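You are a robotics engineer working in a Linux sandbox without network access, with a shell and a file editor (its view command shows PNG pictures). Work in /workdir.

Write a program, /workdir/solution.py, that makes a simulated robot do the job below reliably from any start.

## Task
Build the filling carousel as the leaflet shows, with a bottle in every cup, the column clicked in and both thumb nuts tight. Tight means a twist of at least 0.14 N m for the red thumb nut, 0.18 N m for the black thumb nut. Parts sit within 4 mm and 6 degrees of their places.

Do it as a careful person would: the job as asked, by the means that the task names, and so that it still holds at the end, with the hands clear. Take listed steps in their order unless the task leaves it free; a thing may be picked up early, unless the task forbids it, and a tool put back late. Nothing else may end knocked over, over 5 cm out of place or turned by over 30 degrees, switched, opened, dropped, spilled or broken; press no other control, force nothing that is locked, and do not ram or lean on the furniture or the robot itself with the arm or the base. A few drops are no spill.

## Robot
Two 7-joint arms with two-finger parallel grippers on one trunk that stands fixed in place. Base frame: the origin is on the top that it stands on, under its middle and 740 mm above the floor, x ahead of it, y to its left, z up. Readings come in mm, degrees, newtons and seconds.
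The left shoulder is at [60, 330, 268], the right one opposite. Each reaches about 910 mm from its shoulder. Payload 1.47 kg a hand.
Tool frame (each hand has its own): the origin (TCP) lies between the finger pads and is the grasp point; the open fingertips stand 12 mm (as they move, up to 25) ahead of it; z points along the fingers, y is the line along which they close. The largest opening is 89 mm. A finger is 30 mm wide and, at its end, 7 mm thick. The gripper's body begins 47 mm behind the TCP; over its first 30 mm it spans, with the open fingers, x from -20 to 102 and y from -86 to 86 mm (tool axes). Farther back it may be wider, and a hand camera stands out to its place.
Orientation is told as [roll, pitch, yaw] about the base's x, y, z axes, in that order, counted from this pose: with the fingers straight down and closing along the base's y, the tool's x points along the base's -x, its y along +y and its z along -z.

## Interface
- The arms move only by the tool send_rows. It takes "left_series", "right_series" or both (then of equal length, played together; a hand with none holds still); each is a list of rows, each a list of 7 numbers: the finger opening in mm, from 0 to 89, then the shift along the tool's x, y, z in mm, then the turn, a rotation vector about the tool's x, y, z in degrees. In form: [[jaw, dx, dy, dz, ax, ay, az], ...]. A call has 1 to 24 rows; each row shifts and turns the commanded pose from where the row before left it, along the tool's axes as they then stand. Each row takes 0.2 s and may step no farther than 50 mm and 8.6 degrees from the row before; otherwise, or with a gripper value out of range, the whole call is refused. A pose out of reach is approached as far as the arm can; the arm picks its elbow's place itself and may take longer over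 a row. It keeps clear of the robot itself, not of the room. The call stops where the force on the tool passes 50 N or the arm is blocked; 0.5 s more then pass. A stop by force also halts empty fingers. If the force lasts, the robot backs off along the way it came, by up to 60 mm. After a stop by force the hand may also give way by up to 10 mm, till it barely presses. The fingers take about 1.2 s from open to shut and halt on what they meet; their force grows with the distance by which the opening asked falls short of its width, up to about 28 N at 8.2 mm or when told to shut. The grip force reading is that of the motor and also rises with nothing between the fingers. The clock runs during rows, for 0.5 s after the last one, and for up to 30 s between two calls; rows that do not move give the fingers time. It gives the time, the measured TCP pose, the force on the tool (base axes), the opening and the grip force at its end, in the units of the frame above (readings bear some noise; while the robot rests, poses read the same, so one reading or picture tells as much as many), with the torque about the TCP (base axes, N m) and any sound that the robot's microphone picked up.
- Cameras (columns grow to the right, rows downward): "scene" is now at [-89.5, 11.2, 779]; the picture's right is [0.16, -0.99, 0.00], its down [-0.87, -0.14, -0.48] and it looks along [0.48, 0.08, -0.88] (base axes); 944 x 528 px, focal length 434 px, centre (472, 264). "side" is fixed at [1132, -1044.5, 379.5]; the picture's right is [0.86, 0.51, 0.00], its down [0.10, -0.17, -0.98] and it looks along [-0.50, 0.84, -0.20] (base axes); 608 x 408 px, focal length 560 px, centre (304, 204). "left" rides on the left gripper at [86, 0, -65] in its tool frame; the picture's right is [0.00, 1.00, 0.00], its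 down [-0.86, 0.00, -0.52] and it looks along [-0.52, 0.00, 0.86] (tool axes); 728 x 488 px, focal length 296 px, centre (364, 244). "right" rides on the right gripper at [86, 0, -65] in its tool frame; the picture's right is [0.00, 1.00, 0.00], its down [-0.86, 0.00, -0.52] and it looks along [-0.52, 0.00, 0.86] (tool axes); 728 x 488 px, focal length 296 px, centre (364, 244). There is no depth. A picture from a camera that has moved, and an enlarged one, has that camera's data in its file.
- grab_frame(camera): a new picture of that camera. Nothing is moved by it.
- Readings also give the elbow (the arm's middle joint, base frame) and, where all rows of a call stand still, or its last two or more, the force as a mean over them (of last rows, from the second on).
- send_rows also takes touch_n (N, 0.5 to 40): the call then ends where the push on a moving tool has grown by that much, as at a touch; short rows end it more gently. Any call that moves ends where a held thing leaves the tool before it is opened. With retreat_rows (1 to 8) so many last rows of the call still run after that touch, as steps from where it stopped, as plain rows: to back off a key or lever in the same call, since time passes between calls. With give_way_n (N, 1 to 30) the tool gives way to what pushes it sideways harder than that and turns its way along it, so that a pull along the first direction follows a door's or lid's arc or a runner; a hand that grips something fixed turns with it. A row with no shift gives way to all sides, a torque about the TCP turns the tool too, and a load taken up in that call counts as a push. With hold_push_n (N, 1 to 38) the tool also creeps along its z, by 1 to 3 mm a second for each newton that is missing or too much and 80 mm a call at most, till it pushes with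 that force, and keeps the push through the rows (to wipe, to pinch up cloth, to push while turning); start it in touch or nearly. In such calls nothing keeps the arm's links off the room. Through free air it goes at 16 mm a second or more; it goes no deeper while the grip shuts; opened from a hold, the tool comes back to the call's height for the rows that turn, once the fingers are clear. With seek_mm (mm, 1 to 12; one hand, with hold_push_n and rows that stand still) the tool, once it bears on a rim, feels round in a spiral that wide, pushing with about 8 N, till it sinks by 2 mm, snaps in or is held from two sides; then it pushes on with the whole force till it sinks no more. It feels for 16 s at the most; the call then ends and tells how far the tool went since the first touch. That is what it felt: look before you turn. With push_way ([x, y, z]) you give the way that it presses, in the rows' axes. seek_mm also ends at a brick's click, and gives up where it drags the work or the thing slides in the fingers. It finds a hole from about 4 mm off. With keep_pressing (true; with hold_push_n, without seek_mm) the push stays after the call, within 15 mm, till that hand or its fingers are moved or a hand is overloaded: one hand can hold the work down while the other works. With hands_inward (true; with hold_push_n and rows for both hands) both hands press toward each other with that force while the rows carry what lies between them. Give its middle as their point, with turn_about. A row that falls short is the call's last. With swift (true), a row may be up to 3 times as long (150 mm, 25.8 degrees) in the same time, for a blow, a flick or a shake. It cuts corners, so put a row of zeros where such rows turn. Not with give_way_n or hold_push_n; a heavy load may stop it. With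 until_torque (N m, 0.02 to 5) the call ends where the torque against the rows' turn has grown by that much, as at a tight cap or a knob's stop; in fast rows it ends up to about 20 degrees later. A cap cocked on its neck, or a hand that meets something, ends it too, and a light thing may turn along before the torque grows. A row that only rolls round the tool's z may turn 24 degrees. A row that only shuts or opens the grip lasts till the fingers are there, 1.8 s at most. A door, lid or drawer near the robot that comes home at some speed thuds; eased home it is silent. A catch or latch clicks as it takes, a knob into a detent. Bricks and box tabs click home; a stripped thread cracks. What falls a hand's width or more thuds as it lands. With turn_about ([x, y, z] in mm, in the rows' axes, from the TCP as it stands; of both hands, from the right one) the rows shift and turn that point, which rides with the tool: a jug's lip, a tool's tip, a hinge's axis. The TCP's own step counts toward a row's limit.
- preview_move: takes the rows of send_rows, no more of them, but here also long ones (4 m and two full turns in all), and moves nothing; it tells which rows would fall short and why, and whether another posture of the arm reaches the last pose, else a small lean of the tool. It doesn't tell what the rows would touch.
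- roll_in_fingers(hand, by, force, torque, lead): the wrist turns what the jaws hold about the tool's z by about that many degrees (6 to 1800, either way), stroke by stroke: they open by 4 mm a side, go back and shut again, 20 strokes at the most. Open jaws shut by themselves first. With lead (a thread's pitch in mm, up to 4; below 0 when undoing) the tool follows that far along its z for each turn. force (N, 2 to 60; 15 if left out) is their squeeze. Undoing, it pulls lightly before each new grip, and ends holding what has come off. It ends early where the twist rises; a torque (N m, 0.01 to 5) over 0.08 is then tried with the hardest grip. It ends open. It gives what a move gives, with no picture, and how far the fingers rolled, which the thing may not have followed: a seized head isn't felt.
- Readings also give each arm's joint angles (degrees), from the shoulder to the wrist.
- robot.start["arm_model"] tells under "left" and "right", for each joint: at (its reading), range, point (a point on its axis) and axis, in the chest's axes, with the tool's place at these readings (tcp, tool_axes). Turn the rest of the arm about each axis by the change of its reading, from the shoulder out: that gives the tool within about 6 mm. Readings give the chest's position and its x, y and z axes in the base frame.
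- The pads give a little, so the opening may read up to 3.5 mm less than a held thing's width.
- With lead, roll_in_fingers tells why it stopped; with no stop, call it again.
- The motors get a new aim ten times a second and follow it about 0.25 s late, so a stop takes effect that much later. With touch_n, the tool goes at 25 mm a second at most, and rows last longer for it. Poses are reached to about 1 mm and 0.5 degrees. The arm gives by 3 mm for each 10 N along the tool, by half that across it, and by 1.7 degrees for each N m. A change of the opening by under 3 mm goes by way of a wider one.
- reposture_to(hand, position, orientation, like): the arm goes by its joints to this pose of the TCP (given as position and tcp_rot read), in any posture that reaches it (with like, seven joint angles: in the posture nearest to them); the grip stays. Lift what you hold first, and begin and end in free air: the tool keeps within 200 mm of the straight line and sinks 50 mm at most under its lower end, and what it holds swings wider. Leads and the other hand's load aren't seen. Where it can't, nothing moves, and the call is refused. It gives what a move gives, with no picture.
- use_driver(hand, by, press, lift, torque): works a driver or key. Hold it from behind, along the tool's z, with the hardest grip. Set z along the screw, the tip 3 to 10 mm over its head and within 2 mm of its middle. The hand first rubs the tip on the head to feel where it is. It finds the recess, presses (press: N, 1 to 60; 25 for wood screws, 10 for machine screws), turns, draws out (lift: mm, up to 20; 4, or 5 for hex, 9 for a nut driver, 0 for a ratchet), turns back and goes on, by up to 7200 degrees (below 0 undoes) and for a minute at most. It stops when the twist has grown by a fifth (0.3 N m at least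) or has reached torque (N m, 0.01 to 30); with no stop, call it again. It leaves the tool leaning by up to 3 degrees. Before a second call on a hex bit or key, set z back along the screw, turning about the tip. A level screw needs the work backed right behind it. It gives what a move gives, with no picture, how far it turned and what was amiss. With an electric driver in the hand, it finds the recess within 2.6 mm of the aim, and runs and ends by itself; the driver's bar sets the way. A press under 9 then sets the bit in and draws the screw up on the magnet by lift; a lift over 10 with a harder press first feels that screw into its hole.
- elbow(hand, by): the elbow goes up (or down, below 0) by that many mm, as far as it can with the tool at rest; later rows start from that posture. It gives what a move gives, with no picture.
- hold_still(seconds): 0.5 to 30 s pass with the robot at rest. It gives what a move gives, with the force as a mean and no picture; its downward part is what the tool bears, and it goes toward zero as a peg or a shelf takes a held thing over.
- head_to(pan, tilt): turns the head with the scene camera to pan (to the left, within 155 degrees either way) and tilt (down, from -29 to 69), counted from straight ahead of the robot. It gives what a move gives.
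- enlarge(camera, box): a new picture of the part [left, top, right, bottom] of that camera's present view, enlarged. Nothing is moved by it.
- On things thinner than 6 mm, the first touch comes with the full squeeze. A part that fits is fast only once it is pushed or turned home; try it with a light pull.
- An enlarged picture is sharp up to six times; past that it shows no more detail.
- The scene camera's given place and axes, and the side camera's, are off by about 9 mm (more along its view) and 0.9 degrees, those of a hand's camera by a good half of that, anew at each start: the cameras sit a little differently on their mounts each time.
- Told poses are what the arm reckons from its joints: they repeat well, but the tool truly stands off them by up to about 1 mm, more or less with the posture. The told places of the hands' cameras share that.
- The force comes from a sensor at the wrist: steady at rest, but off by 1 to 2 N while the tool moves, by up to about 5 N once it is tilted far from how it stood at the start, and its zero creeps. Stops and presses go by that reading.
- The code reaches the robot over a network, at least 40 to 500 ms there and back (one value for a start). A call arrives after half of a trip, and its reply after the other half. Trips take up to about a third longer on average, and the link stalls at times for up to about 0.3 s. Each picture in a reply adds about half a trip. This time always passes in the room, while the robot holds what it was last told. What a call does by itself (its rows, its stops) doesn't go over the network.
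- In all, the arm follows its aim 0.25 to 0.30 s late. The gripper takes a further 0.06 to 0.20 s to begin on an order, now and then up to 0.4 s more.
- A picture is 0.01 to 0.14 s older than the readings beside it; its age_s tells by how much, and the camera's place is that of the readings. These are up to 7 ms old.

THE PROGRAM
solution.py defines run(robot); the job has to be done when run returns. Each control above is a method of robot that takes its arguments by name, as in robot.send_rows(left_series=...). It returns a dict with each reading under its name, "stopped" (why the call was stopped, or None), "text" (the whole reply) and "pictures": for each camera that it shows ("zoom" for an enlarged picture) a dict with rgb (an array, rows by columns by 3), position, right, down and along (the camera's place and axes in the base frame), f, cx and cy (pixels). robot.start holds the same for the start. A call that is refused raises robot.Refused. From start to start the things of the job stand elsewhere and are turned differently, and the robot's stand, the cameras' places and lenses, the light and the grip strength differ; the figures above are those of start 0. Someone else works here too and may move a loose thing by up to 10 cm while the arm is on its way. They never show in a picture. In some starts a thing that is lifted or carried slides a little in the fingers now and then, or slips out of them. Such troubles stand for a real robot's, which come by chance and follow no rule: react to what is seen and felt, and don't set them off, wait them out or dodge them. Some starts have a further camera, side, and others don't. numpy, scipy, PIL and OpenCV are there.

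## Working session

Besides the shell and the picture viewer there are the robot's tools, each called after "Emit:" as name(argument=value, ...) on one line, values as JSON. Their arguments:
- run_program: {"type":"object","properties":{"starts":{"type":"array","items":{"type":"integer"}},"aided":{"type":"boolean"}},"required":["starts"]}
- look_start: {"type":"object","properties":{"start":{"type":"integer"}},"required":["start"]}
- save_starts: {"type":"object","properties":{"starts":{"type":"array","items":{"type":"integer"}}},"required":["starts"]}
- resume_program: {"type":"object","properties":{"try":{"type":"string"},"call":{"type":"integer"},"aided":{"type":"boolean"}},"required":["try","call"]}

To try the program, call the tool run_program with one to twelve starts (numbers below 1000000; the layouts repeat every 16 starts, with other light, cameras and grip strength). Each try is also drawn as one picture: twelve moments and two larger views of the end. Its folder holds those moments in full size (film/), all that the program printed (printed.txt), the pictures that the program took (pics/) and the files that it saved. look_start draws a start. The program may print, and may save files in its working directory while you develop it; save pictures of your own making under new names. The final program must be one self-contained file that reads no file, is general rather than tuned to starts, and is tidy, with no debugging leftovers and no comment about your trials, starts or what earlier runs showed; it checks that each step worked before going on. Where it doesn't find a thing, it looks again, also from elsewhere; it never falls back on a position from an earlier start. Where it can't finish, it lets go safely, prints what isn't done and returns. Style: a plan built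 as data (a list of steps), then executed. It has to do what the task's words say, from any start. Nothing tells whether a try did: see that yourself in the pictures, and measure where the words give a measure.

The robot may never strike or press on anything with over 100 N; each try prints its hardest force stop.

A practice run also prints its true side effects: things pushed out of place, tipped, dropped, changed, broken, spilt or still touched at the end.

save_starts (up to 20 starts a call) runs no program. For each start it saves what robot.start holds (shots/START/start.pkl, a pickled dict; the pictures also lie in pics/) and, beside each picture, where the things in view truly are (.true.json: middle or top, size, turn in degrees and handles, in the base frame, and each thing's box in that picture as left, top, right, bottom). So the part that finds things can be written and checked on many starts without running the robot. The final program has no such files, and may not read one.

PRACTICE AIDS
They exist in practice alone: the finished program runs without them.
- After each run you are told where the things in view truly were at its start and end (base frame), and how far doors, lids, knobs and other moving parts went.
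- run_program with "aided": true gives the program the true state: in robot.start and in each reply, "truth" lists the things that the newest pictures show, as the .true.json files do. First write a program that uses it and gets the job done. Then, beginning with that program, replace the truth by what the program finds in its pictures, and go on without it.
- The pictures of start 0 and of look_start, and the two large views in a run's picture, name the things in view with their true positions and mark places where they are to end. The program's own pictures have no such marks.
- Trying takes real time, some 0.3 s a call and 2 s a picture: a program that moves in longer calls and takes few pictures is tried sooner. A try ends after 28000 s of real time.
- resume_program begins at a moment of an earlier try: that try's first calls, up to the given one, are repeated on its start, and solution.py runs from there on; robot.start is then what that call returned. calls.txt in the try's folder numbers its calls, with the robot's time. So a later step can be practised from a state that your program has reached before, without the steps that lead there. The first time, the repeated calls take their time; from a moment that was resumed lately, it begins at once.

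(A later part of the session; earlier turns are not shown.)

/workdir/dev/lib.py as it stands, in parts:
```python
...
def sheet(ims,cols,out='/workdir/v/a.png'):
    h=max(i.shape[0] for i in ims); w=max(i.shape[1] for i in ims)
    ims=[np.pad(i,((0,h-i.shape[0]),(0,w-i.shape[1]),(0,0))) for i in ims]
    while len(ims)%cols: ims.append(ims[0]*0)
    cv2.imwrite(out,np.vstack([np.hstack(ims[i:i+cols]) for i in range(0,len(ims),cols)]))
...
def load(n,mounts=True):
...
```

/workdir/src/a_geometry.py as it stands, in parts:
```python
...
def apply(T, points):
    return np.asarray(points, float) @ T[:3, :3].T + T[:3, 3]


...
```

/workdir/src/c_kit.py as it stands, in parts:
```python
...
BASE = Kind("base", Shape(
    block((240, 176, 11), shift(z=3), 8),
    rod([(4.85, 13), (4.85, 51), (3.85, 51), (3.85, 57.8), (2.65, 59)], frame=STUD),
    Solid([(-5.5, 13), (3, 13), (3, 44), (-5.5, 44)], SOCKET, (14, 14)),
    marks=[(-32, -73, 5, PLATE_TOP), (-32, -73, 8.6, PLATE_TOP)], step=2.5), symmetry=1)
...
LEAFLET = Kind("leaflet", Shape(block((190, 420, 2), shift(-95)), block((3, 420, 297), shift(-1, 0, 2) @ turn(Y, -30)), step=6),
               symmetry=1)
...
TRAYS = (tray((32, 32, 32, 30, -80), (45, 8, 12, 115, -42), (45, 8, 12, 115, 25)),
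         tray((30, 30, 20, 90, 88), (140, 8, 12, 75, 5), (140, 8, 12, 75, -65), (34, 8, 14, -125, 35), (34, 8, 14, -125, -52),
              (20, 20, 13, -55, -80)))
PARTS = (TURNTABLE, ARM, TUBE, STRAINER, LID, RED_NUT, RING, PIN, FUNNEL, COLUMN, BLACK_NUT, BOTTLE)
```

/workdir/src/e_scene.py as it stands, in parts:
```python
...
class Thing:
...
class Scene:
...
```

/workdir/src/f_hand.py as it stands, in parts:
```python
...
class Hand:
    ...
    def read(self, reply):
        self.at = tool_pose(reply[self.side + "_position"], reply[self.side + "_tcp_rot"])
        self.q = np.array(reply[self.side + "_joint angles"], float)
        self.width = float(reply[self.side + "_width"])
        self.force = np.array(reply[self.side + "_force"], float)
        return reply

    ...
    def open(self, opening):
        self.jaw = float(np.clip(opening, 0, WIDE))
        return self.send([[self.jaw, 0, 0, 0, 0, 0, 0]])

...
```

```bash
cd /workdir && cat src/e_scene.py src/f_hand.py src/g_find.py
```

```text
# ---------------------------------------------------------------- what stands where

WALL_X = -176.0
HEAD_POST = balls((-50, 0, 0), (-115, 0, 800), 60)


class Trouble(Exception):
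    """A step did not work out as planned."""


@dataclass(eq=False)
class Thing:
    kind: Kind
    pose: np.ndarray
    built: bool = False

    @property
    def middle(self):
        return apply(self.pose, self.kind.shape.middle)


class Scene:
    def __init__(self):
        self.things = []

    def all(self, kind):
        return [thing for thing in self.things if thing.kind is kind]

    def one(self, kind):
        return next(iter(self.all(kind)), None)

    def room(self, rows, skip=(), table=True):
        """The room between each ball and the nearest thing, the table or the wall; 40 mm at most."""
        points, radii = rows[:, :3], rows[:, 3]
        room = np.minimum(points[:, 0] - WALL_X - radii, 40)
        if table:
            room = np.minimum(room, points[:, 2] - radii)
        low, high = points.min(0) - radii.max() - 40, points.max(0) + radii.max() + 40
        for thing in self.things:
            shape, middle = thing.kind.shape, thing.middle
            if thing in skip or (middle + shape.radius < low).any() or (middle - shape.radius > high).any():
                continue
            local = apply(inverse(thing.pose), points)
            near = np.maximum(local - shape.high, shape.low - local).max(1) - radii < room
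            if near.any():
                room[near] = np.minimum(room[near], shape.distance(local[near]) - radii[near])
        return room

    def floor(self, spots):
        """The spots raised to the top of the tray or the base plate that lies there."""
        spots = spots * (1, 1, 0)
        for thing in self.things:
            for height in {BASE: (PLATE_TOP,), TRAYS[0]: (4,), TRAYS[1]: (4,)}.get(thing.kind, ()):
                on = thing.kind.shape.distance(apply(inverse(thing.pose), spots * (1, 1, 0) + (height - 1.5) * Z)) < 0
                spots[on, 2] = np.maximum(spots[on, 2], height)
        return spots

    def hider(self, *skip):
        return lambda points, eye: self.hides(points, eye, skip)

    def hides(self, points, eye, skip=()):
        """Which points lie behind some thing for this eye."""
        hidden = np.zeros(len(points), bool)
        way = unit(points - eye)
        for thing in self.things:
            if thing not in skip and len(points):
                shape, toward = thing.kind.shape, thing.middle - eye
                if toward @ toward - (way @ toward).max() ** 2 < shape.radius ** 2:
                    back = inverse(thing.pose)
                    hidden |= shape.hides(apply(back, points), apply(back, eye), skin=-0.5)
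        return hidden


# ---------------------------------------------------------------- moving a hand

WIDE = 89.0
TRAVEL_ROOM = 12.0
LINK_ROOM = 6.0
CAMERA = pose((86, 0, -65), np.array([[0, 1, 0], [-0.8566, 0, -0.516], [-0.516, 0, 0.8566]]).T)


def upright(x, y, z, yaw):
    return tool_pose((x, y, z), (0, 0, yaw))


def raised(T, by):
    return shift(z=by) @ T


class Hand:
    def __init__(self, robot, side, scene):
        self.robot, self.side, self.scene = robot, side, scene
        self.sign = 1 if side == "left" else -1
        self.joints = Joints(robot.start, side)
        self.other = None
        self.camera = Camera(side)
        self.load = self.hold = None
        self.read(robot.start)
        self.aim, self.jaw = self.at, WIDE

    def read(self, reply):
        self.at = tool_pose(reply[self.side + "_position"], reply[self.side + "_tcp_rot"])
        self.q = np.array(reply[self.side + "_joint angles"], float)
        self.width = float(reply[self.side + "_width"])
        self.force = np.array(reply[self.side + "_force"], float)
        return reply

    def call(self, control, **arguments):
        """Runs a control that takes this hand by name and may leave it anywhere."""
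        reply = self.read(getattr(self.robot, control)(hand=self.side, **arguments))
        self.aim = self.at
        return reply

    def send(self, rows, **options):
        return self.read(self.robot.send_rows(**{self.side + "_series": [[float(v) for v in row] for row in rows]}, **options))

    def move(self, *goals, step=45.0, swing=8.4, **options):
        """Goes along straight lines through the goals; gives the last reply."""
        poses, last = [], self.aim
        for goal in goals:
            poses += [last] * bool(poses) + chain(last, [goal], step, swing)
            last = goal
        for first in range(0, len(poses), 24):
            part = poses[first:first + 24]
            reply = self.send([[self.jaw, *difference(A, B)] for A, B in zip([self.aim, *part], part)], **options)
            off = difference(part[-1], self.at)
            strayed = np.linalg.norm(off[:3]) > 2.5 or np.linalg.norm(off[3:]) > 1.5
            self.aim = self.at if strayed or reply["stopped"] else nudge(part[-1], 0.25 * off)
            if reply["stopped"]:
                break
        return reply

    def go(self, *goals, **how):
        """A move that has to arrive."""
        reply = self.move(*goals, **how)
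        if reply["stopped"] or gap(self.at, goals[-1]) > 5:
            raise Trouble(f"the {self.side} hand did not get there ({reply['stopped'] or 'out of reach'})")

    def open(self, opening):
        self.jaw = float(np.clip(opening, 0, WIDE))
        return self.send([[self.jaw, 0, 0, 0, 0, 0, 0]])

    def look(self, at=None, radius=None):
        """A picture from this hand, enlarged round a point where one is given."""
        box = None if at is None else self.box_round(at, radius)
        reply = self.robot.enlarge(camera=self.side, box=box) if box else self.robot.grab_frame(camera=self.side)
        links = link_balls(*self.joints.forward(self.q)[1:])[:3]
        blockers = np.vstack([placed(self.at, finger_balls(self.width)), *links, self.other.body(), HEAD_POST])
        return View(reply["pictures"]["zoom" if box else self.side], self.camera, blockers)

    def box_round(self, at, radius):
        """The part of the picture that holds a ball, or None where that is nearly all of it."""
        whole = self.robot.start["pictures"][self.side]
        size = np.array(whole["rgb"].shape[1::-1])
        x, y, z = apply(inverse(nudge(self.at @ CAMERA, self.camera.mount)), at)
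        if z < 1.2 * radius:
            return None
        half = size / size[1] * max(whole["f"] * radius * (x * x + y * y + z * z) / z ** 3, size[1] / 8)
        if half[1] > 0.42 * size[1]:
            return None
        middle = np.clip(np.array([x, y]) / z * whole["f"] + (whole["cx"], whole["cy"]), half, size - half)
        return [int(round(v)) for v in (*(middle - half), *(middle + half))]

    # ---- room

    def body(self):
        T, points, axes = self.joints.forward(self.q)
        return np.vstack([*link_balls(points, axes), placed(T, hand_balls(round(self.width))[::4])])

    def tool_balls(self, opening=None, load=None, hold=None):
        """The hand, with what it holds or is to hold, in the tool's frame."""
        load, hold = (self.load, self.hold) if load is None else (load, hold)
        rows = hand_balls(round(max(self.width, self.jaw) if opening is None else opening))
        if load is None:
            return rows
        skin = apply(hold, load.kind.shape.skin)
        return np.vstack([rows, np.c_[skin, np.zeros(len(skin))]])

    def link_room(self, postures, tool):
        """The room of the links among the things, and of the arm to itself and to the other arm."""
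        fixed = np.vstack([self.other.body(), HEAD_POST])
        coarse = np.vstack([tool[tool[:, 3] > 10], tool[tool[:, 3] <= 10][::8]])
        room, moving = 40.0, []
        for q in postures:
            T, points, axes = self.joints.forward(q)
            post, upper, fore, wrist = link_balls(points, axes)
            hand = placed(T, coarse)
            moving += [upper, fore, wrist]
            room = min(room, apart(np.vstack([upper, fore, wrist, hand]), fixed) - 15,
                       apart(np.vstack([fore, wrist, hand]), post), apart(np.vstack([wrist, hand]), upper),
                       apart(hand, fore))
        return min(room, float(self.scene.room(np.vstack(moving)).min()) - 6)

    def tool_room(self, poses, tool, skip=()):
        """The least room of the hand at each of these poses."""
        rows = np.vstack([placed(T, tool) for T in poses])
        return self.scene.room(rows, (self.load, *skip)).reshape(len(poses), -1).min(1)

    def passes(self, poses, postures, tool, skip=()):
        """Whether a way is free; near its ends it may be as tight as the ends themselves."""
        rooms = self.tool_room(poses, tool, skip)
        places = np.array([T[:3, 3] for T in poses])
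        need = np.full(len(poses), TRAVEL_ROOM)
        for end in (0, -1):
            need = np.minimum(need, rooms[end] - 1.5 + 0.1 * np.linalg.norm(places - places[end], axis=1))
        ends = self.link_room(postures[:1], tool)
        return (rooms >= need).all() and self.link_room(postures[::2] + postures[-1:], tool) >= min(LINK_ROOM, ends - 2)

    # ---- ways

    def line(self, q, goals, tool, skip=()):
        """The posture at the end of straight lines through the goals, or None where they are not free."""
        start = self.joints.forward(q)[0]
        poses = chain(start, goals, 18, 8)
        postures = self.joints.trace(q, poses)
        if postures and self.passes([start, *poses], [q, *postures], tool, skip):
            return postures[-1]
        return None

    def arches(self, start, goal):
        """Ways over the things between two poses, lowest first, turning either way round."""
        whole = rotation_vector(goal[:3, :3] @ start[:3, :3].T)
        spins = [0] if abs(whole[2]) < 30 else [0, -360 * np.sign(whole[2])]
        opening = np.array([400, 250 * self.sign, 0])
        lowest = max(start[2, 3], goal[2, 3])
        for detour in (False, True):
            for height in lowest + np.array([0, 30, 60, 100, 150]):
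                A, B = raised(start, height - start[2, 3]), raised(goal, height - goal[2, 3])
                for spin in spins:
                    middles = [pose(between(A, B, s)[:3, 3], (turn(Z, spin * s) @ between(A, B, s))[:3, :3]) for s in (1 / 3, 2 / 3)]
                    if detour:
                        middles = [pose((T[:3, 3] + opening + height * Z) / 2, T[:3, :3]) for T in middles]
                    way = [start, *([] if detour else [A]), *(middles if spin or detour else []), B, goal]
                    yield [T for before, T in zip(way, way[1:]) if np.abs(T - before).max() > 0.01] or [goal]

    def arch(self, q, goal, tool, then=(), skip=()):
        """The first free way of straight lines from q to the goal after which the arm can go on through then."""
        start = self.joints.forward(q)[0]
        for way in self.arches(start, goal):
            end = self.line(q, way, tool, skip)
            if end is not None and self.can_go_on(end, then, tool):
                return way
        return None

    def can_go_on(self, q, then, tool):
        postures = self.joints.trace(q, chain(self.joints.forward(q)[0], then, 40, 8)) if then else [q]
        return bool(postures) and self.link_room([q, *postures[1::2], postures[-1]], tool) >= LINK_ROOM

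    def postures(self, goal, tool, then=()):
        """The postures at the goal from which the arm can go on through then, best first."""
        def cost(q):
            return (-min(self.link_room([q], tool), 25) - 0.5 * min(self.joints.slack(q), 30)
                    + 0.04 * np.abs(q - self.q).sum() + 0.04 * abs(q[2]))
        return (q for q in sorted(self.joints.postures(goal), key=cost) if self.can_go_on(q, then, tool))

    def swings_free(self, way, tool):
        for a, b in zip(way, way[1:]):
            postures = list(np.linspace(a, b, int(np.abs(b - a).max() / 4) + 2))
            if not self.passes([self.joints.forward(q)[0] for q in postures], postures, tool):
                return False
        return True

    def swing_way(self, q, tool):
        """Postures through which the joints can turn from where they are to q."""
        def above(q, height):
            T = self.joints.forward(q)[0]
            return self.joints.solve(raised(T, max(height - T[2, 3], 30)), q)

        def outward(q):
            return self.joints.solve(pose((400, 300 * self.sign, 320), self.joints.forward(q)[0][:3, :3]), q)

        def stops(q):
            return [[]] + [[v] for v in (above(q, 230), above(q, 330), outward(q)) if v is not None and self.joints.slack(v) > 3]

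        ways = [[self.q, *a, *b, q] for a in stops(self.q) for b in stops(q)]
        ways.sort(key=lambda way: np.abs(np.diff(way, axis=0)).sum() + 30 * len(way))
        return next((way[1:] for way in ways if self.swings_free(way, tool)), None)

    def travel(self, goal, then=(), posture=None):
        """Takes the hand to the goal through free air, in a posture from which it can go on through then."""
        tool = self.tool_balls()
        near = gap(self.at, goal) < 150 and np.linalg.norm(difference(self.at, goal)[3:]) < 100
        way = self.arch(self.q, goal, tool, then) if self.load or (near and posture is None) else None
        if way:
            return self.go(*way, step=35 if self.load else 48)
        for q in itertools.chain([] if posture is None else [posture], self.postures(goal, tool, then)):
            way = self.swing_way(q, tool)
            if way:
                return self.swing(way, goal)
        way = self.arch(self.q, goal, tool, then)
        if not way:
            raise Trouble(f"the {self.side} hand has no free way")
        self.go(*way)

    def swing(self, way, goal):
        """Turns the joints through these postures, in pieces short enough to stay on the checked way."""
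        pieces = [q for a, b in zip([self.q, *way], way)
                  for q in np.linspace(a, b, int(np.abs((b - a) * (1, 1, 1, 1, 0.7, 0.7, 0.4)).max() / 50) + 2)[1:]]
        for q in pieces:
            T = goal if q is pieces[-1] else self.joints.forward(q)[0]
            try:
                reply = self.call("reposture_to", position=T[:3, 3].tolist(), orientation=tool_rot(T).tolist(), like=q.tolist())
            except self.robot.Refused as refusal:
                raise Trouble(f"the {self.side} arm cannot take that posture ({refusal})")
            if reply["stopped"] or gap(self.at, T) > 5:
                raise Trouble(f"the {self.side} arm did not get there ({reply['stopped'] or 'out of reach'})")
            self.aim = T

    def park(self):
        goal = upright(400, 470 * self.sign, 300, 90 * self.sign)
        if gap(self.at, goal) > 20:
            self.travel(goal)


# ---------------------------------------------------------------- finding things

TABLE = np.array([(70, -620), (660, 620)])
# hue and its leeway in degrees, least and most saturation, most brightness as a share of the table's
COLOURS = {"red": (0, 12, 0.4, 1, 9), "orange": (22, 12, 0.4, 1, 9), "yellow": (48, 16, 0.3, 1, 9),
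           "green": (130, 35, 0.25, 1, 9), "teal": (180, 20, 0.25, 1, 9), "blue": (220, 15, 0.35, 1, 9),
           "purple": (270, 25, 0.25, 1, 9), "cream": (45, 25, 0.08, 0.55, 9), "black": (0, 180, 0, 0.45, 0.5),
           "metal": (0, 180, 0, 0.3, 9), "glass": (0, 180, 0, 0.3, 9)}
SURE, LIKELY = 0.55, 0.4


def calibrate(views):
    """Finds the base in views from several sides and, by it, how their camera sits; gives its pose, or None."""
    camera, shape = views[0].camera, BASE.shape
    spots = grid((280, -250), (620, 250), 5)
    camera.white = np.median(np.vstack([lookup(view.smooth, view.project(spots[view.shows(spots)])) for view in views]), axis=0)
    for view in views:
        for _, T in search([view], shape, [turn(Z, yaw) for yaw in range(0, 180, 4)], spots, 1):
            T = fit(views, shape, T, (20, 20, 0, 0, 0, 5), reaches=(16, 10, 6, 3), mount=True)
            T = max((T, T @ turn(Z, 180)), key=lambda T: agreement(views, shape, T)[0])
            T = fit(views, shape, T, (20, 20, 0, 0, 0, 5), reaches=(4, 2, 1, 1), mount=True)
            if agreement(views, shape, T)[0] > SURE:
                return T
            camera.mount = np.zeros(6)
            for each in views:
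                each.update()
    return None


def find_fixture(views, kind, low, high, hidden=None):
    """The pose of a large thing that stands on the table, about square to the robot, within these bounds."""
    found = search(views, kind.shape, [turn(Z, yaw) for yaw in np.arange(-12, 12.1, 1.5)], grid(low, high, 4), 3)
    poses = [fit(views, kind.shape, T, (15, 15, 0, 0, 0, 3), hidden, reaches=(8, 4, 2)) for _, T in found]
    return max(poses, key=lambda T: agreement(views, kind.shape, T, hidden)[0], default=None)


def tinted(view, kind, points):
    """Which of the points the view shows in the kind's colour."""
    hue, leeway, least, most, brightest = COLOURS[kind.colour]
    hues, saturations, values = view.tints(view.project(points))
    return (np.abs(wrap(hues - hue)) <= leeway) & (saturations >= least) & (saturations <= most) & (values < brightest)


def colour_share(views, kind, T, hidden=None):
    """The share of the part's place in the views that has its colour."""
    points, right, count = apply(T, kind.shape.skin[::3]), 0, 0
    for view in views:
        seen = points[view.shows(points)]
        seen = seen[~hidden(seen, view.eye)] if hidden else seen
        if len(seen):
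            right, count = right + tinted(view, kind, seen).sum(), count + len(seen)
    return right / max(count, 1)


def likeness(views, kind, T, hidden=None):
    """How much the views look like the part at this pose, and in how many whole views that place shows."""
    score, seen = agreement(views, kind.shape, T, hidden)
    return score * min(1.0, colour_share(views, kind, T, hidden) / (0.3 if kind is PIN else 0.5)), seen


def promising(views, kind, spots):
    """Which spots have the kind's colour, or for colourless kinds edges, close by in the views that show them."""
    reach = min(0.45 * kind.shape.radius, 25) if kind.colour not in ("glass", "metal") else 9
    round_about = np.vstack([np.zeros(3), *[apply(turn(Z, a), reach * X) for a in range(0, 360, 60)]])
    votes, shown = np.zeros(len(spots)), np.zeros(len(spots))
    for view in views:
        seen = np.flatnonzero(view.shows(spots, margin=10))
        if len(seen):
            points = (spots[seen, None] + round_about).reshape(-1, 3)
            if kind.colour in ("glass", "metal"):
                hits = lookup(view.busy, view.project(points)) > 0.22
            else:
                hits = tinted(view, kind, points)
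            votes[seen] += hits.reshape(len(seen), -1).sum(1) >= 2
            shown[seen] += 1
    return votes > (0.7 if kind.colour in ("glass", "metal") else 0.45) * shown


def settle(views, kind, T, hidden=None, spread=(6, 6, 6, 8, 8, 8), reaches=(5, 3, 1.5, 0.8)):
    """The part's pose fitted to the views; a part that all but stands straight is taken to do so."""
    spread = np.array(spread, float)
    T = fit(views, kind.shape, T, spread, hidden, reaches)
    up = Z * np.sign(T[2, 2])
    if angle(T[:3, 2], up) < np.clip(110 / kind.shape.radius, 1.5, 5):
        middle = shift(*kind.shape.middle)
        T = fit(views, kind.shape, stood_up(T @ middle, up) @ inverse(middle), spread * (1, 1, 1, 0, 0, 1), hidden, reaches[-2:])
    return T


def overlaps(scene, kind, T, skip=()):
    """Whether a part at this pose would share room with a known thing, or hang in the air."""
    skin = apply(T, kind.shape.skin)
    room = scene.room(np.c_[skin, np.zeros(len(skin))], skip)
    twin = any(np.linalg.norm(other.middle - apply(T, kind.shape.middle)) < 14 for other in scene.things
               if other not in skip and other.kind in PARTS)
    return twin or (room < -2).mean() > 0.1 or room.min() > 5


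def detect(scene, views, kind, spots, count, skip=()):
    """Adds up to count parts of this kind that the views show at the spots to the scene, and gives them."""
    hidden, found = scene.hider(*skip), []
    for rest in kind.rests():
        lying = abs(rest[2, 2]) < 0.99
        period = 360 if lying else 360 / kind.symmetry if kind.symmetry else 1
        stances = [turn(Z, yaw) @ rest for yaw in np.arange(0, period, np.clip(260 / kind.shape.radius, 4, 15))]
        for floor in [*[spots + prop * Z for prop in kind.props], scene.floor(spots)]:
            sure = [T for score, T in found if score > SURE]
            if sum(all(gap(T, U) > 20 for U in sure[:k]) for k, T in enumerate(sure)) >= count:
                break
            middles = floor + apply(rest, kind.shape.middle)
            floor = floor[promising(views, kind, middles) & (scene.room(np.c_[middles, np.zeros(len(middles))], skip) > 2)]
            for rough, T in search(views, kind.shape, stances, floor, count + 3, scene.hider(*skip, *(t for t in scene.things if t.kind is not LEAFLET))) if len(floor) else ():
                if rough > 0.1 and not any(np.linalg.norm(apply(T - U, kind.shape.middle)) < 25 and score > SURE for score, U in found):
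                    near = best_views(views, apply(T, kind.shape.skin[::5]))
                    T = settle(near, kind, T, hidden)
                    if not overlaps(scene, kind, T, skip):
                        found.append((likeness(near, kind, T, hidden)[0], T))
    things = []
    for score, T in sorted(found, key=lambda pair: -pair[0]):
        if len(things) < count and score > LIKELY and not overlaps(scene, kind, T, skip):
            things.append(Thing(kind, T))
            scene.things.append(things[-1])
            things[-1].score = score
    rest = [s for s, T in found if all(np.linalg.norm(apply(T, kind.shape.middle) - t.middle) > 15 for t in things)]
    kind.runner = max(rest, default=0)
    return things
```

```bash
cd /workdir && cat dev/lib.py dev/v4.py dev/t_survey.py dev/mock.py dev/dry.py dev/mont.py; ls data runs | head -80; ls start0 start0/pics
```

```text
import glob,pickle,sys,time,json,os
for f in sorted(glob.glob('/workdir/src/*.py')): exec(compile(open(f).read(),f,'exec'))
np.set_printoptions(precision=2,suppress=True,linewidth=170)
def overlay(v,items,k=1.0,crop=None,flip=None,r=0.7):
    """items: (shape,T[,label]); crop: (centre3d,half mm)"""
    im=v.rgb[...,::-1].copy()
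    if crop is not None:
        m=v.project(np.array(crop[0],float)); h=crop[1]*v.scale(np.array(crop[0],float)); size=(crop[2],)*2; k=crop[2]/2/h; A=np.array([[k,0,crop[2]/2-k*m[0]],[0,k,crop[2]/2-k*m[1]]])
    else: A=np.array([[k,0,(k-1)/2],[0,k,(k-1)/2]]); size=tuple((v.size*k).astype(int))
    flip=v.camera.name!='scene' if flip is None else flip
    if flip: A=-A; A[:,2]+=np.array(size)-1
    im=cv2.warpAffine(im,A,size,flags=cv2.INTER_CUBIC)
    for it in items:
        _,u,_,_=seen_edges(v,it[0],it[1]); u=u@A[:,:2].T+A[:,2]
        for q in u: cv2.circle(im,tuple(np.round(q*16).astype(int)),int(16*r),(0,0,255),-1,cv2.LINE_AA,4)
        if len(it)>2 and len(u): cv2.putText(im,it[2],(int(u[:,0].min()),int(u[:,1].min())-2),0,0.4,(0,255,255),1)
    return im
def sheet(ims,cols,out='/workdir/v/a.png'):
    h=max(i.shape[0] for i in ims); w=max(i.shape[1] for i in ims)
    ims=[np.pad(i,((0,h-i.shape[0]),(0,w-i.shape[1]),(0,0))) for i in ims]
    while len(ims)%cols: ims.append(ims[0]*0)
    cv2.imwrite(out,np.vstack([np.hstack(ims[i:i+cols]) for i in range(0,len(ims),cols)]))
def truth(n):
    T=[]
    for f in sorted(glob.glob(f'/workdir/shots/{n%16}/pics/*.true.json')):
        for t in json.load(open(f))['things']:
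            if not any(t['name']==s['name'] and t['centre']==s['centre'] for s in T): T.append(t)
    return T
def load(n,mounts=True):
    d=pickle.load(open(f'/workdir/data/s{n}.pkl','rb')); cams={k:Camera(k) for k in('left','right','scene')}
    if mounts:
        m=pickle.load(open('/workdir/data/mounts.pkl','rb'))[n]
        for k in('left','right'): cams[k].mount=m[k][0]
        d['base']=m['right'][1]
    vs=[]
    for side,tag,p,b in d.pop('pics'):
        v=View(p,cams[side],b); v.tag=tag; v.side=side; vs.append(v)
    spots = grid((280, -250), (620, 250), 5)
    for k in('left','right'): cams[k].white=np.median(np.vstack([lookup(v.smooth, v.project(spots[v.shows(spots)])) for v in vs if v.side==k and v.tag=='base']),axis=0)
    return vs,d
def rect(v,z,c,half,k=6,T=np.eye(4),grid=10):
    xs=np.arange(-half[0]*k,half[0]*k)/k+c[0]; ys=-np.arange(-half[1]*k,half[1]*k)/k+c[1]
    G=np.stack([*np.meshgrid(xs,ys),np.full((len(ys),len(xs)),z)],-1)
    im=cv2.remap(v.rgb[...,::-1].copy(),v.project(apply(T,G)).astype(np.float32),None,cv2.INTER_CUBIC)
    if grid:
      for g in range(int(np.ceil(xs[0]/grid))*grid,int(xs[-1])+1,grid):
        x=int(round((g-xs[0])*k)); im[::6,x:x+1]=(0,0,255); cv2.putText(im,str(g),(x+1,10),0,0.35,(0,255,255),1)
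      for g in range(int(np.ceil(ys[-1]/grid))*grid,int(ys[0])+1,grid):
        y=int(round((ys[0]-g)*k)); im[y:y+1,::6]=(0,0,255); cv2.putText(im,str(g),(0,y-1),0,0.35,(0,255,255),1)
    return im
def pfit(views,make,par,T,free,dof=(1,1,0,0,0,1),ranges=(3,1.5,0.8,0.6)):
    from scipy.spatial import cKDTree
    par=dict(par); dof=np.flatnonzero(dof)
    for rng in ranges:
      for it in range(2):
        S=make(par); Sd={n:make({**par,n:par[n]+0.3}) for n in free}; rows=[];res=[];ws=[]
        for v in views:
            eye=apply(inverse(T),v.eye); P,u,n,_=seen_edges(v,S,T)
            if len(P)<8: continue
            px=float(v.scale(apply(T,S.middle))); off,cl=v.edges_across(u,n,max(1.5,rng*px)); sc=cl*np.exp(-(off/max(1.5,rng*px))**2); k=sc.argmax(1); i=np.arange(len(k)); off=off[i,k]; ok=cl[i,k]>0.3; J=[]
            Pa,Ta=S.edges(eye); Tn=Ta[cKDTree(Pa).query(P)[1]]
            for d in dof: J.append(((v.project(apply(nudge(T,np.eye(6)[d]*0.01),P))-u)*n).sum(1)/0.01)
            for nm in free:
                P2,T2=Sd[nm].edges(eye); _,i=cKDTree(np.c_[P2,T2*3]).query(np.c_[P,Tn*3]); d=P2[i]-P; d-=T2[i]*(d*T2[i]).sum(1)[:,None]
                d[np.linalg.norm(d,axis=1)>0.55]=0
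                J.append(((v.project(apply(T,P+d))-u)*n).sum(1)/0.3)
            rows.append(np.array(J).T[ok]/px); res.append(off[ok]/px)
        J=np.vstack(rows); r=np.concatenate(res); x=np.zeros(J.shape[1])
        for k in range(6):
            w=1/(1+((r-J@x)/(rng*0.35))**2)**2; x=np.linalg.solve(J.T@(J*w[:,None])+0.05*np.eye(len(x)),J.T@(w*r))
        st=np.zeros(6); st[dof]=x[:len(dof)]; T=nudge(T,st)
        for i,nm in enumerate(free): par[nm]+=x[len(dof)+i]
    print({k:round(float(par[k]),1) for k in free},'T',np.round(T[:3,3],1),round(heading(T),2),'med',round(float(np.median(abs(r))),2))
    return par,T
exec(open('/workdir/dev/lib.py').read())
NAMES={'thrust ring':RING,'turntable':TURNTABLE,'index pin':PIN,'ruled bottle':BOTTLE,'spacer tube':TUBE,'funnel arm':ARM,'collar funnel':FUNNEL,'strainer':STRAINER,'dust lid':LID,'square column':COLUMN}
for n in map(int,sys.argv[1:]):
    vs,d=load(n); V=[v for v in vs if v.tag in('survey','zoom','base')]; t0=time.time()
    scene=Scene(); scene.things.append(Thing(BASE,d['base']))
    scene.things.append(Thing(LEAFLET,fit(V,LEAFLET.shape,d['leaflet'],(15,15,0,0,0,3),reaches=(12,6,3))))
    for k,s in zip(TRAYS,(1,-1)):
        W=[v for v in V if v.tag=='survey' and v.eye[1]*s>0]
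        scene.things.append(Thing(k,find_fixture(W,k,(370,-450 if s<0 else 130),(500,-130 if s<0 else 450),scene.hider())))
    out=[f'{n}: trays {[round(float(agreement(V,t.kind.shape,t.pose)[0]),2) for t in scene.things[1:]]} {time.time()-t0:.0f}s']
    spots=grid(*TABLE,3); tr=truth(n)
    for k in PARTS:
        t0=time.time(); got=detect(scene,V,k,spots if k is not COLUMN else apply(scene.one(TRAYS[1]).pose,grid((-140,-20),(-110,20),3)),k.count); o=[]
        for t in got:
            c=[np.array(x['centre']) for x in tr if NAMES.get(x['name']) is k]
            e=min((np.linalg.norm(t.middle-x) for x in c),default=-1)
            if c: print('ERR',k.name.replace(' ','_'),*(t.middle-min(c,key=lambda x:np.linalg.norm(t.middle-x))),file=open('/tmp/err','a'))
            o.append(f"{t.score:.2f}"+(f"/e{e:.0f}" if e>2.5 else '')+(f"/t{angle(t.pose[:3,2],Z):.0f}" if angle(t.pose[:3,2],Z)>1 else '')+(f"@{t.middle.round().astype(int).tolist()}" if e<0 or e>5 else ''))
        out.append(f"{k.name[:4]} {' '.join(o)}{' MISSING' if len(got)<k.count else ''} (r{k.runner:.2f}{',%.0fs'%(time.time()-t0) if time.time()-t0>3 else ''})")
    print(' | '.join(out),flush=True)
    pickle.dump([(t.kind.name if t.kind not in TRAYS else TRAYS.index(t.kind),t.pose) for t in scene.things],open(f'/workdir/data/scene{n}.pkl','wb'))
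import pickle,time
def run(robot):
    scene=Scene(); L,R=Hand(robot,'left',scene),Hand(robot,'right',scene); L.other,R.other=R,L
    v=View(robot.start['pictures']['scene'],Camera('scene'))
    c=search([v],LEAFLET.shape,[turn(Z,a) for a in np.arange(-6,6.1,1.5)],grid((200,-170),(330,170),4),1)
    T=fit([v],LEAFLET.shape,c[0][1],(20,20,0.5,0.3,0.3,5),reaches=(10,5,3)); print('leaflet',T[:3,3])
    scene.things.append(Thing(LEAFLET,T))
    scene.things.append(Thing(Kind('x',Shape(block((600,1200,100),shift(400,0,0)),step=40)),np.eye(4)))
    pics=[]; truth=robot.start.get('truth'); t0=time.process_time()
    def grab(h,tag,box=None):
        r=robot.enlarge(camera=h.side,box=box) if box else robot.grab_frame(camera=h.side)
        p=r['pictures']['zoom' if box else h.side]
        links = link_balls(*h.joints.forward(h.q)[1:])[:3]
        pics.append((h.side,tag,p,np.vstack([placed(h.at, finger_balls(h.width)), *links, h.other.body(), HEAD_POST])))
    try:
      for h in (L,R): h.go(raised(h.at,max(300-h.at[2,3],5)))
      R.park()
      for h in (L,R):
        s=h.sign
        for x,y,yaw in [(440,330,0),(400,280,90),(520,380,180),(330,400,180),(330,450,270)]:
            h.travel(upright(x,y*s,300,yaw*s)); grab(h,'survey'); grab(h,'zoom',[150,0,578,287])
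        for yaw,z in [(270,190),(180,240),(90,190),(0,240)]:
            h.travel(upright(440,0,z,yaw*s)); grab(h,'base')
            if abs(robot.start['left_position'][0]-347.3)<0.2 and yaw==0: grab(h,'pin',h.box_round((600,-5,22),30))
        h.park()
      robot.head_to(pan=0,tilt=62)
      pics.append(('scene','scene',robot.grab_frame(camera='scene')['pictures']['scene'],np.vstack([L.body(),R.body()])))
    finally:
      pickle.dump(dict(pics=pics,leaflet=T),open('survey.pkl','wb')); print('cpu',time.process_time()-t0,len(pics))
# kinematic stand-in for the robot, for dry runs of the motion code
import pickle,numpy as np
class Mock:
    class Refused(Exception): pass
    def __init__(s,G,n):
        s.G=G; s.start=pickle.load(open(f'/workdir/shots/{n}/start.pkl','rb')); s.d=dict(s.start); s.K={h:G['Joints'](s.start,h) for h in('left','right')}; s.calls=0; s.log=[]
    def setq(s,h,q):
        T=s.K[h].forward(q)[0]; s.d[h+'_joint angles']=list(q); s.d[h+'_position']=list(T[:3,3]); s.d[h+'_tcp_rot']=list(s.G['tool_rot'](T)); s.calls+=1; return dict(s.d)
    def send_rows(s,left_series=None,right_series=None,**k):
        h='left' if left_series else 'right'; q=np.array(s.d[h+'_joint angles']); T=s.K[h].forward(q)[0]
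        for r in left_series or right_series:
            assert np.linalg.norm(r[1:4])<=50 and (np.linalg.norm(r[4:])<=8.6),r
            T=s.G['nudge'](T,np.array(r[1:])); q=s.K[h].solve(T,q); s.d[h+'_width']=r[0]
        s.log.append(('rows',h,len(left_series or right_series),np.round(q).tolist())); return s.setq(h,q)
    def reposture_to(s,hand,position,orientation,like):
        s.log.append(('rep',hand,np.round(position).tolist(),np.round(like).tolist())); return s.setq(hand,s.K[hand].solve(s.G['tool_pose'](position,orientation),like))
    def grab_frame(s,camera): return dict(s.d)
    def enlarge(s,camera,box): return dict(s.d,pictures=dict(zoom=s.d["pictures"][camera]))
    def head_to(s,**k): return dict(s.d)
import sys,os,traceback
G={}; exec(compile(open('/workdir/solution.py').read(),'solution.py','exec'),G)
sys.path.insert(0,'/workdir/dev'); from mock import Mock
os.chdir('/tmp')
for n in map(int,sys.argv[1:]):
    r=Mock(G,n)
    try: G['run'](r); print(n,'ok',r.calls)
    except Exception as e: print(n,repr(e),r.log[-1:])
    if len(sys.argv)==2: [print(l) for l in r.log]
import sys,glob,pickle,cv2,numpy as np
def load(f):
    if f.endswith('.pkl'): return pickle.load(open(f,'rb'))['rgb'][...,::-1].copy()
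    return cv2.imread(f)
def mont(files,out,cols=3,scale=1.0,flip=False):
    ims=[]
    for f in files:
        im=load(f)
        if flip: im=im[::-1,::-1].copy()
        im=cv2.resize(im,(int(728*scale),int(728*scale*im.shape[0]/im.shape[1])),interpolation=cv2.INTER_AREA)
        cv2.putText(im,f.split('/')[-1][:-4],(5,18),0,0.55,(0,255,255),1); ims.append(im)
    h=max(i.shape[0] for i in ims)
    ims=[np.pad(i,((0,h-i.shape[0]),(0,0),(0,0))) for i in ims]
    while len(ims)%cols: ims.append(ims[0]*0)
    cv2.imwrite(out,np.vstack([np.hstack(ims[i:i+cols]) for i in range(0,len(ims),cols)]))
if __name__=='__main__':
    mont(sys.argv[4:],'/workdir/v/a.png',int(sys.argv[1]),float(sys.argv[2]),sys.argv[3]=='1')
data:
mounts.pkl
s0.pkl
s1.pkl
s10.pkl
s11.pkl
s12.pkl
s13.pkl
s14.pkl
s15.pkl
s2.pkl
s3.pkl
s4.pkl
s5.pkl
s6.pkl
s7.pkl
s8.pkl
s9.pkl
scene0.pkl
scene1.pkl
scene10.pkl
scene11.pkl
scene12.pkl
scene13.pkl
scene14.pkl
scene15.pkl
scene2.pkl
scene3.pkl
scene4.pkl
scene5.pkl
scene6.pkl
scene7.pkl
scene8.pkl
scene9.pkl

runs:
002_start0
003_start0
004_start0
005_start0
006_start0
007_start0
008_start0
009_start0
009_start1
009_start10
009_start2
010_start0
010_start1
011_start2
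011_start3
011_start4
011_start5
011_start6
011_start7
011_start8
012_start10
012_start11
012_start12
012_start13
012_start14
012_start15
012_start9
start0:
pics

start0/pics:
000_left.json
000_left.png
000_right.json
000_right.png
000_scene.json
000_scene.png
000_side.json
000_side.png
```

View /workdir/start0/pics/000_scene.png

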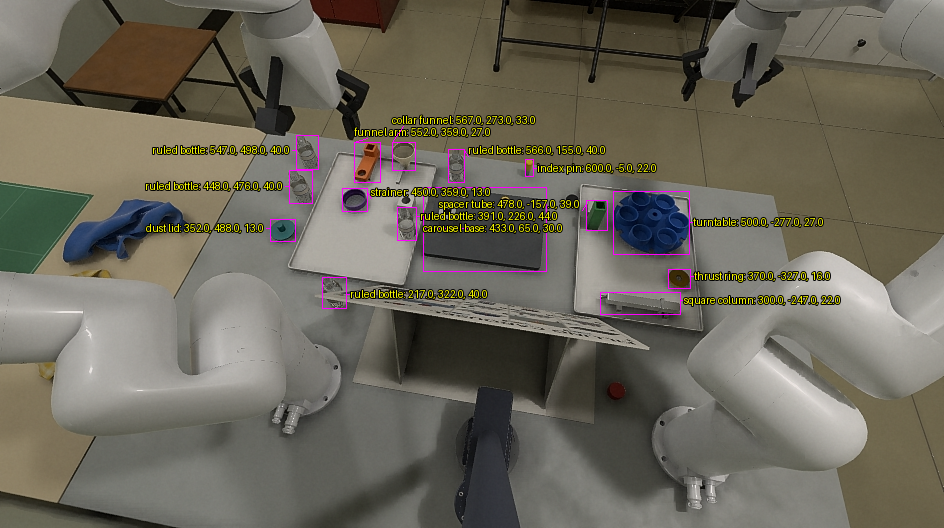

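```bash
cd /workdir && cat > dev/topview.py <<'E'
exec(open('/workdir/dev/lib.py').read())
KINDS={k.name:k for k in (*PARTS,BASE,LEAFLET)}
def scene_of(n):
    s=Scene()
    for k,T in pickle.load(open(f'/workdir/data/scene{n}.pkl','rb')): s.things.append(Thing(TRAYS[k] if isinstance(k,int) else KINDS[k],T))
    return s
COL={'red':(0,0,255),'orange':(0,140,255),'yellow':(0,220,220),'green':(0,170,0),'teal':(170,170,0),'blue':(255,60,0),'purple':(200,0,160),'cream':(120,170,200),'black':(0,0,0),'metal':(90,90,90),'glass':(160,160,120),None:(200,200,200)}
def top(s,k=0.4,label=''):
    im=np.full((int(700*k),int(1240*k),3),255,np.uint8)
    f=lambda P:np.c_[(620-P[:,1])*k,(680-P[:,0])*k].astype(int)
    for t in s.things:
        for u in f(apply(t.pose,t.kind.shape.skin)): cv2.circle(im,tuple(u),0,COL[t.kind.colour],-1)
    for y in (330,-330): cv2.circle(im,tuple(f(np.array([[60,y]]))[0]),int(54*k),(0,0,0),1)
    cv2.putText(im,label,(3,14),0,0.5,(0,0,0),1); im[-1]=0; im[:,-1]=0
    return im
if __name__=='__main__': sheet([top(scene_of(n),label=str(n)) for n in range(16)],4)
E
OMP_NUM_THREADS=1 python3 dev/topview.py
```

```text
(no output)
```

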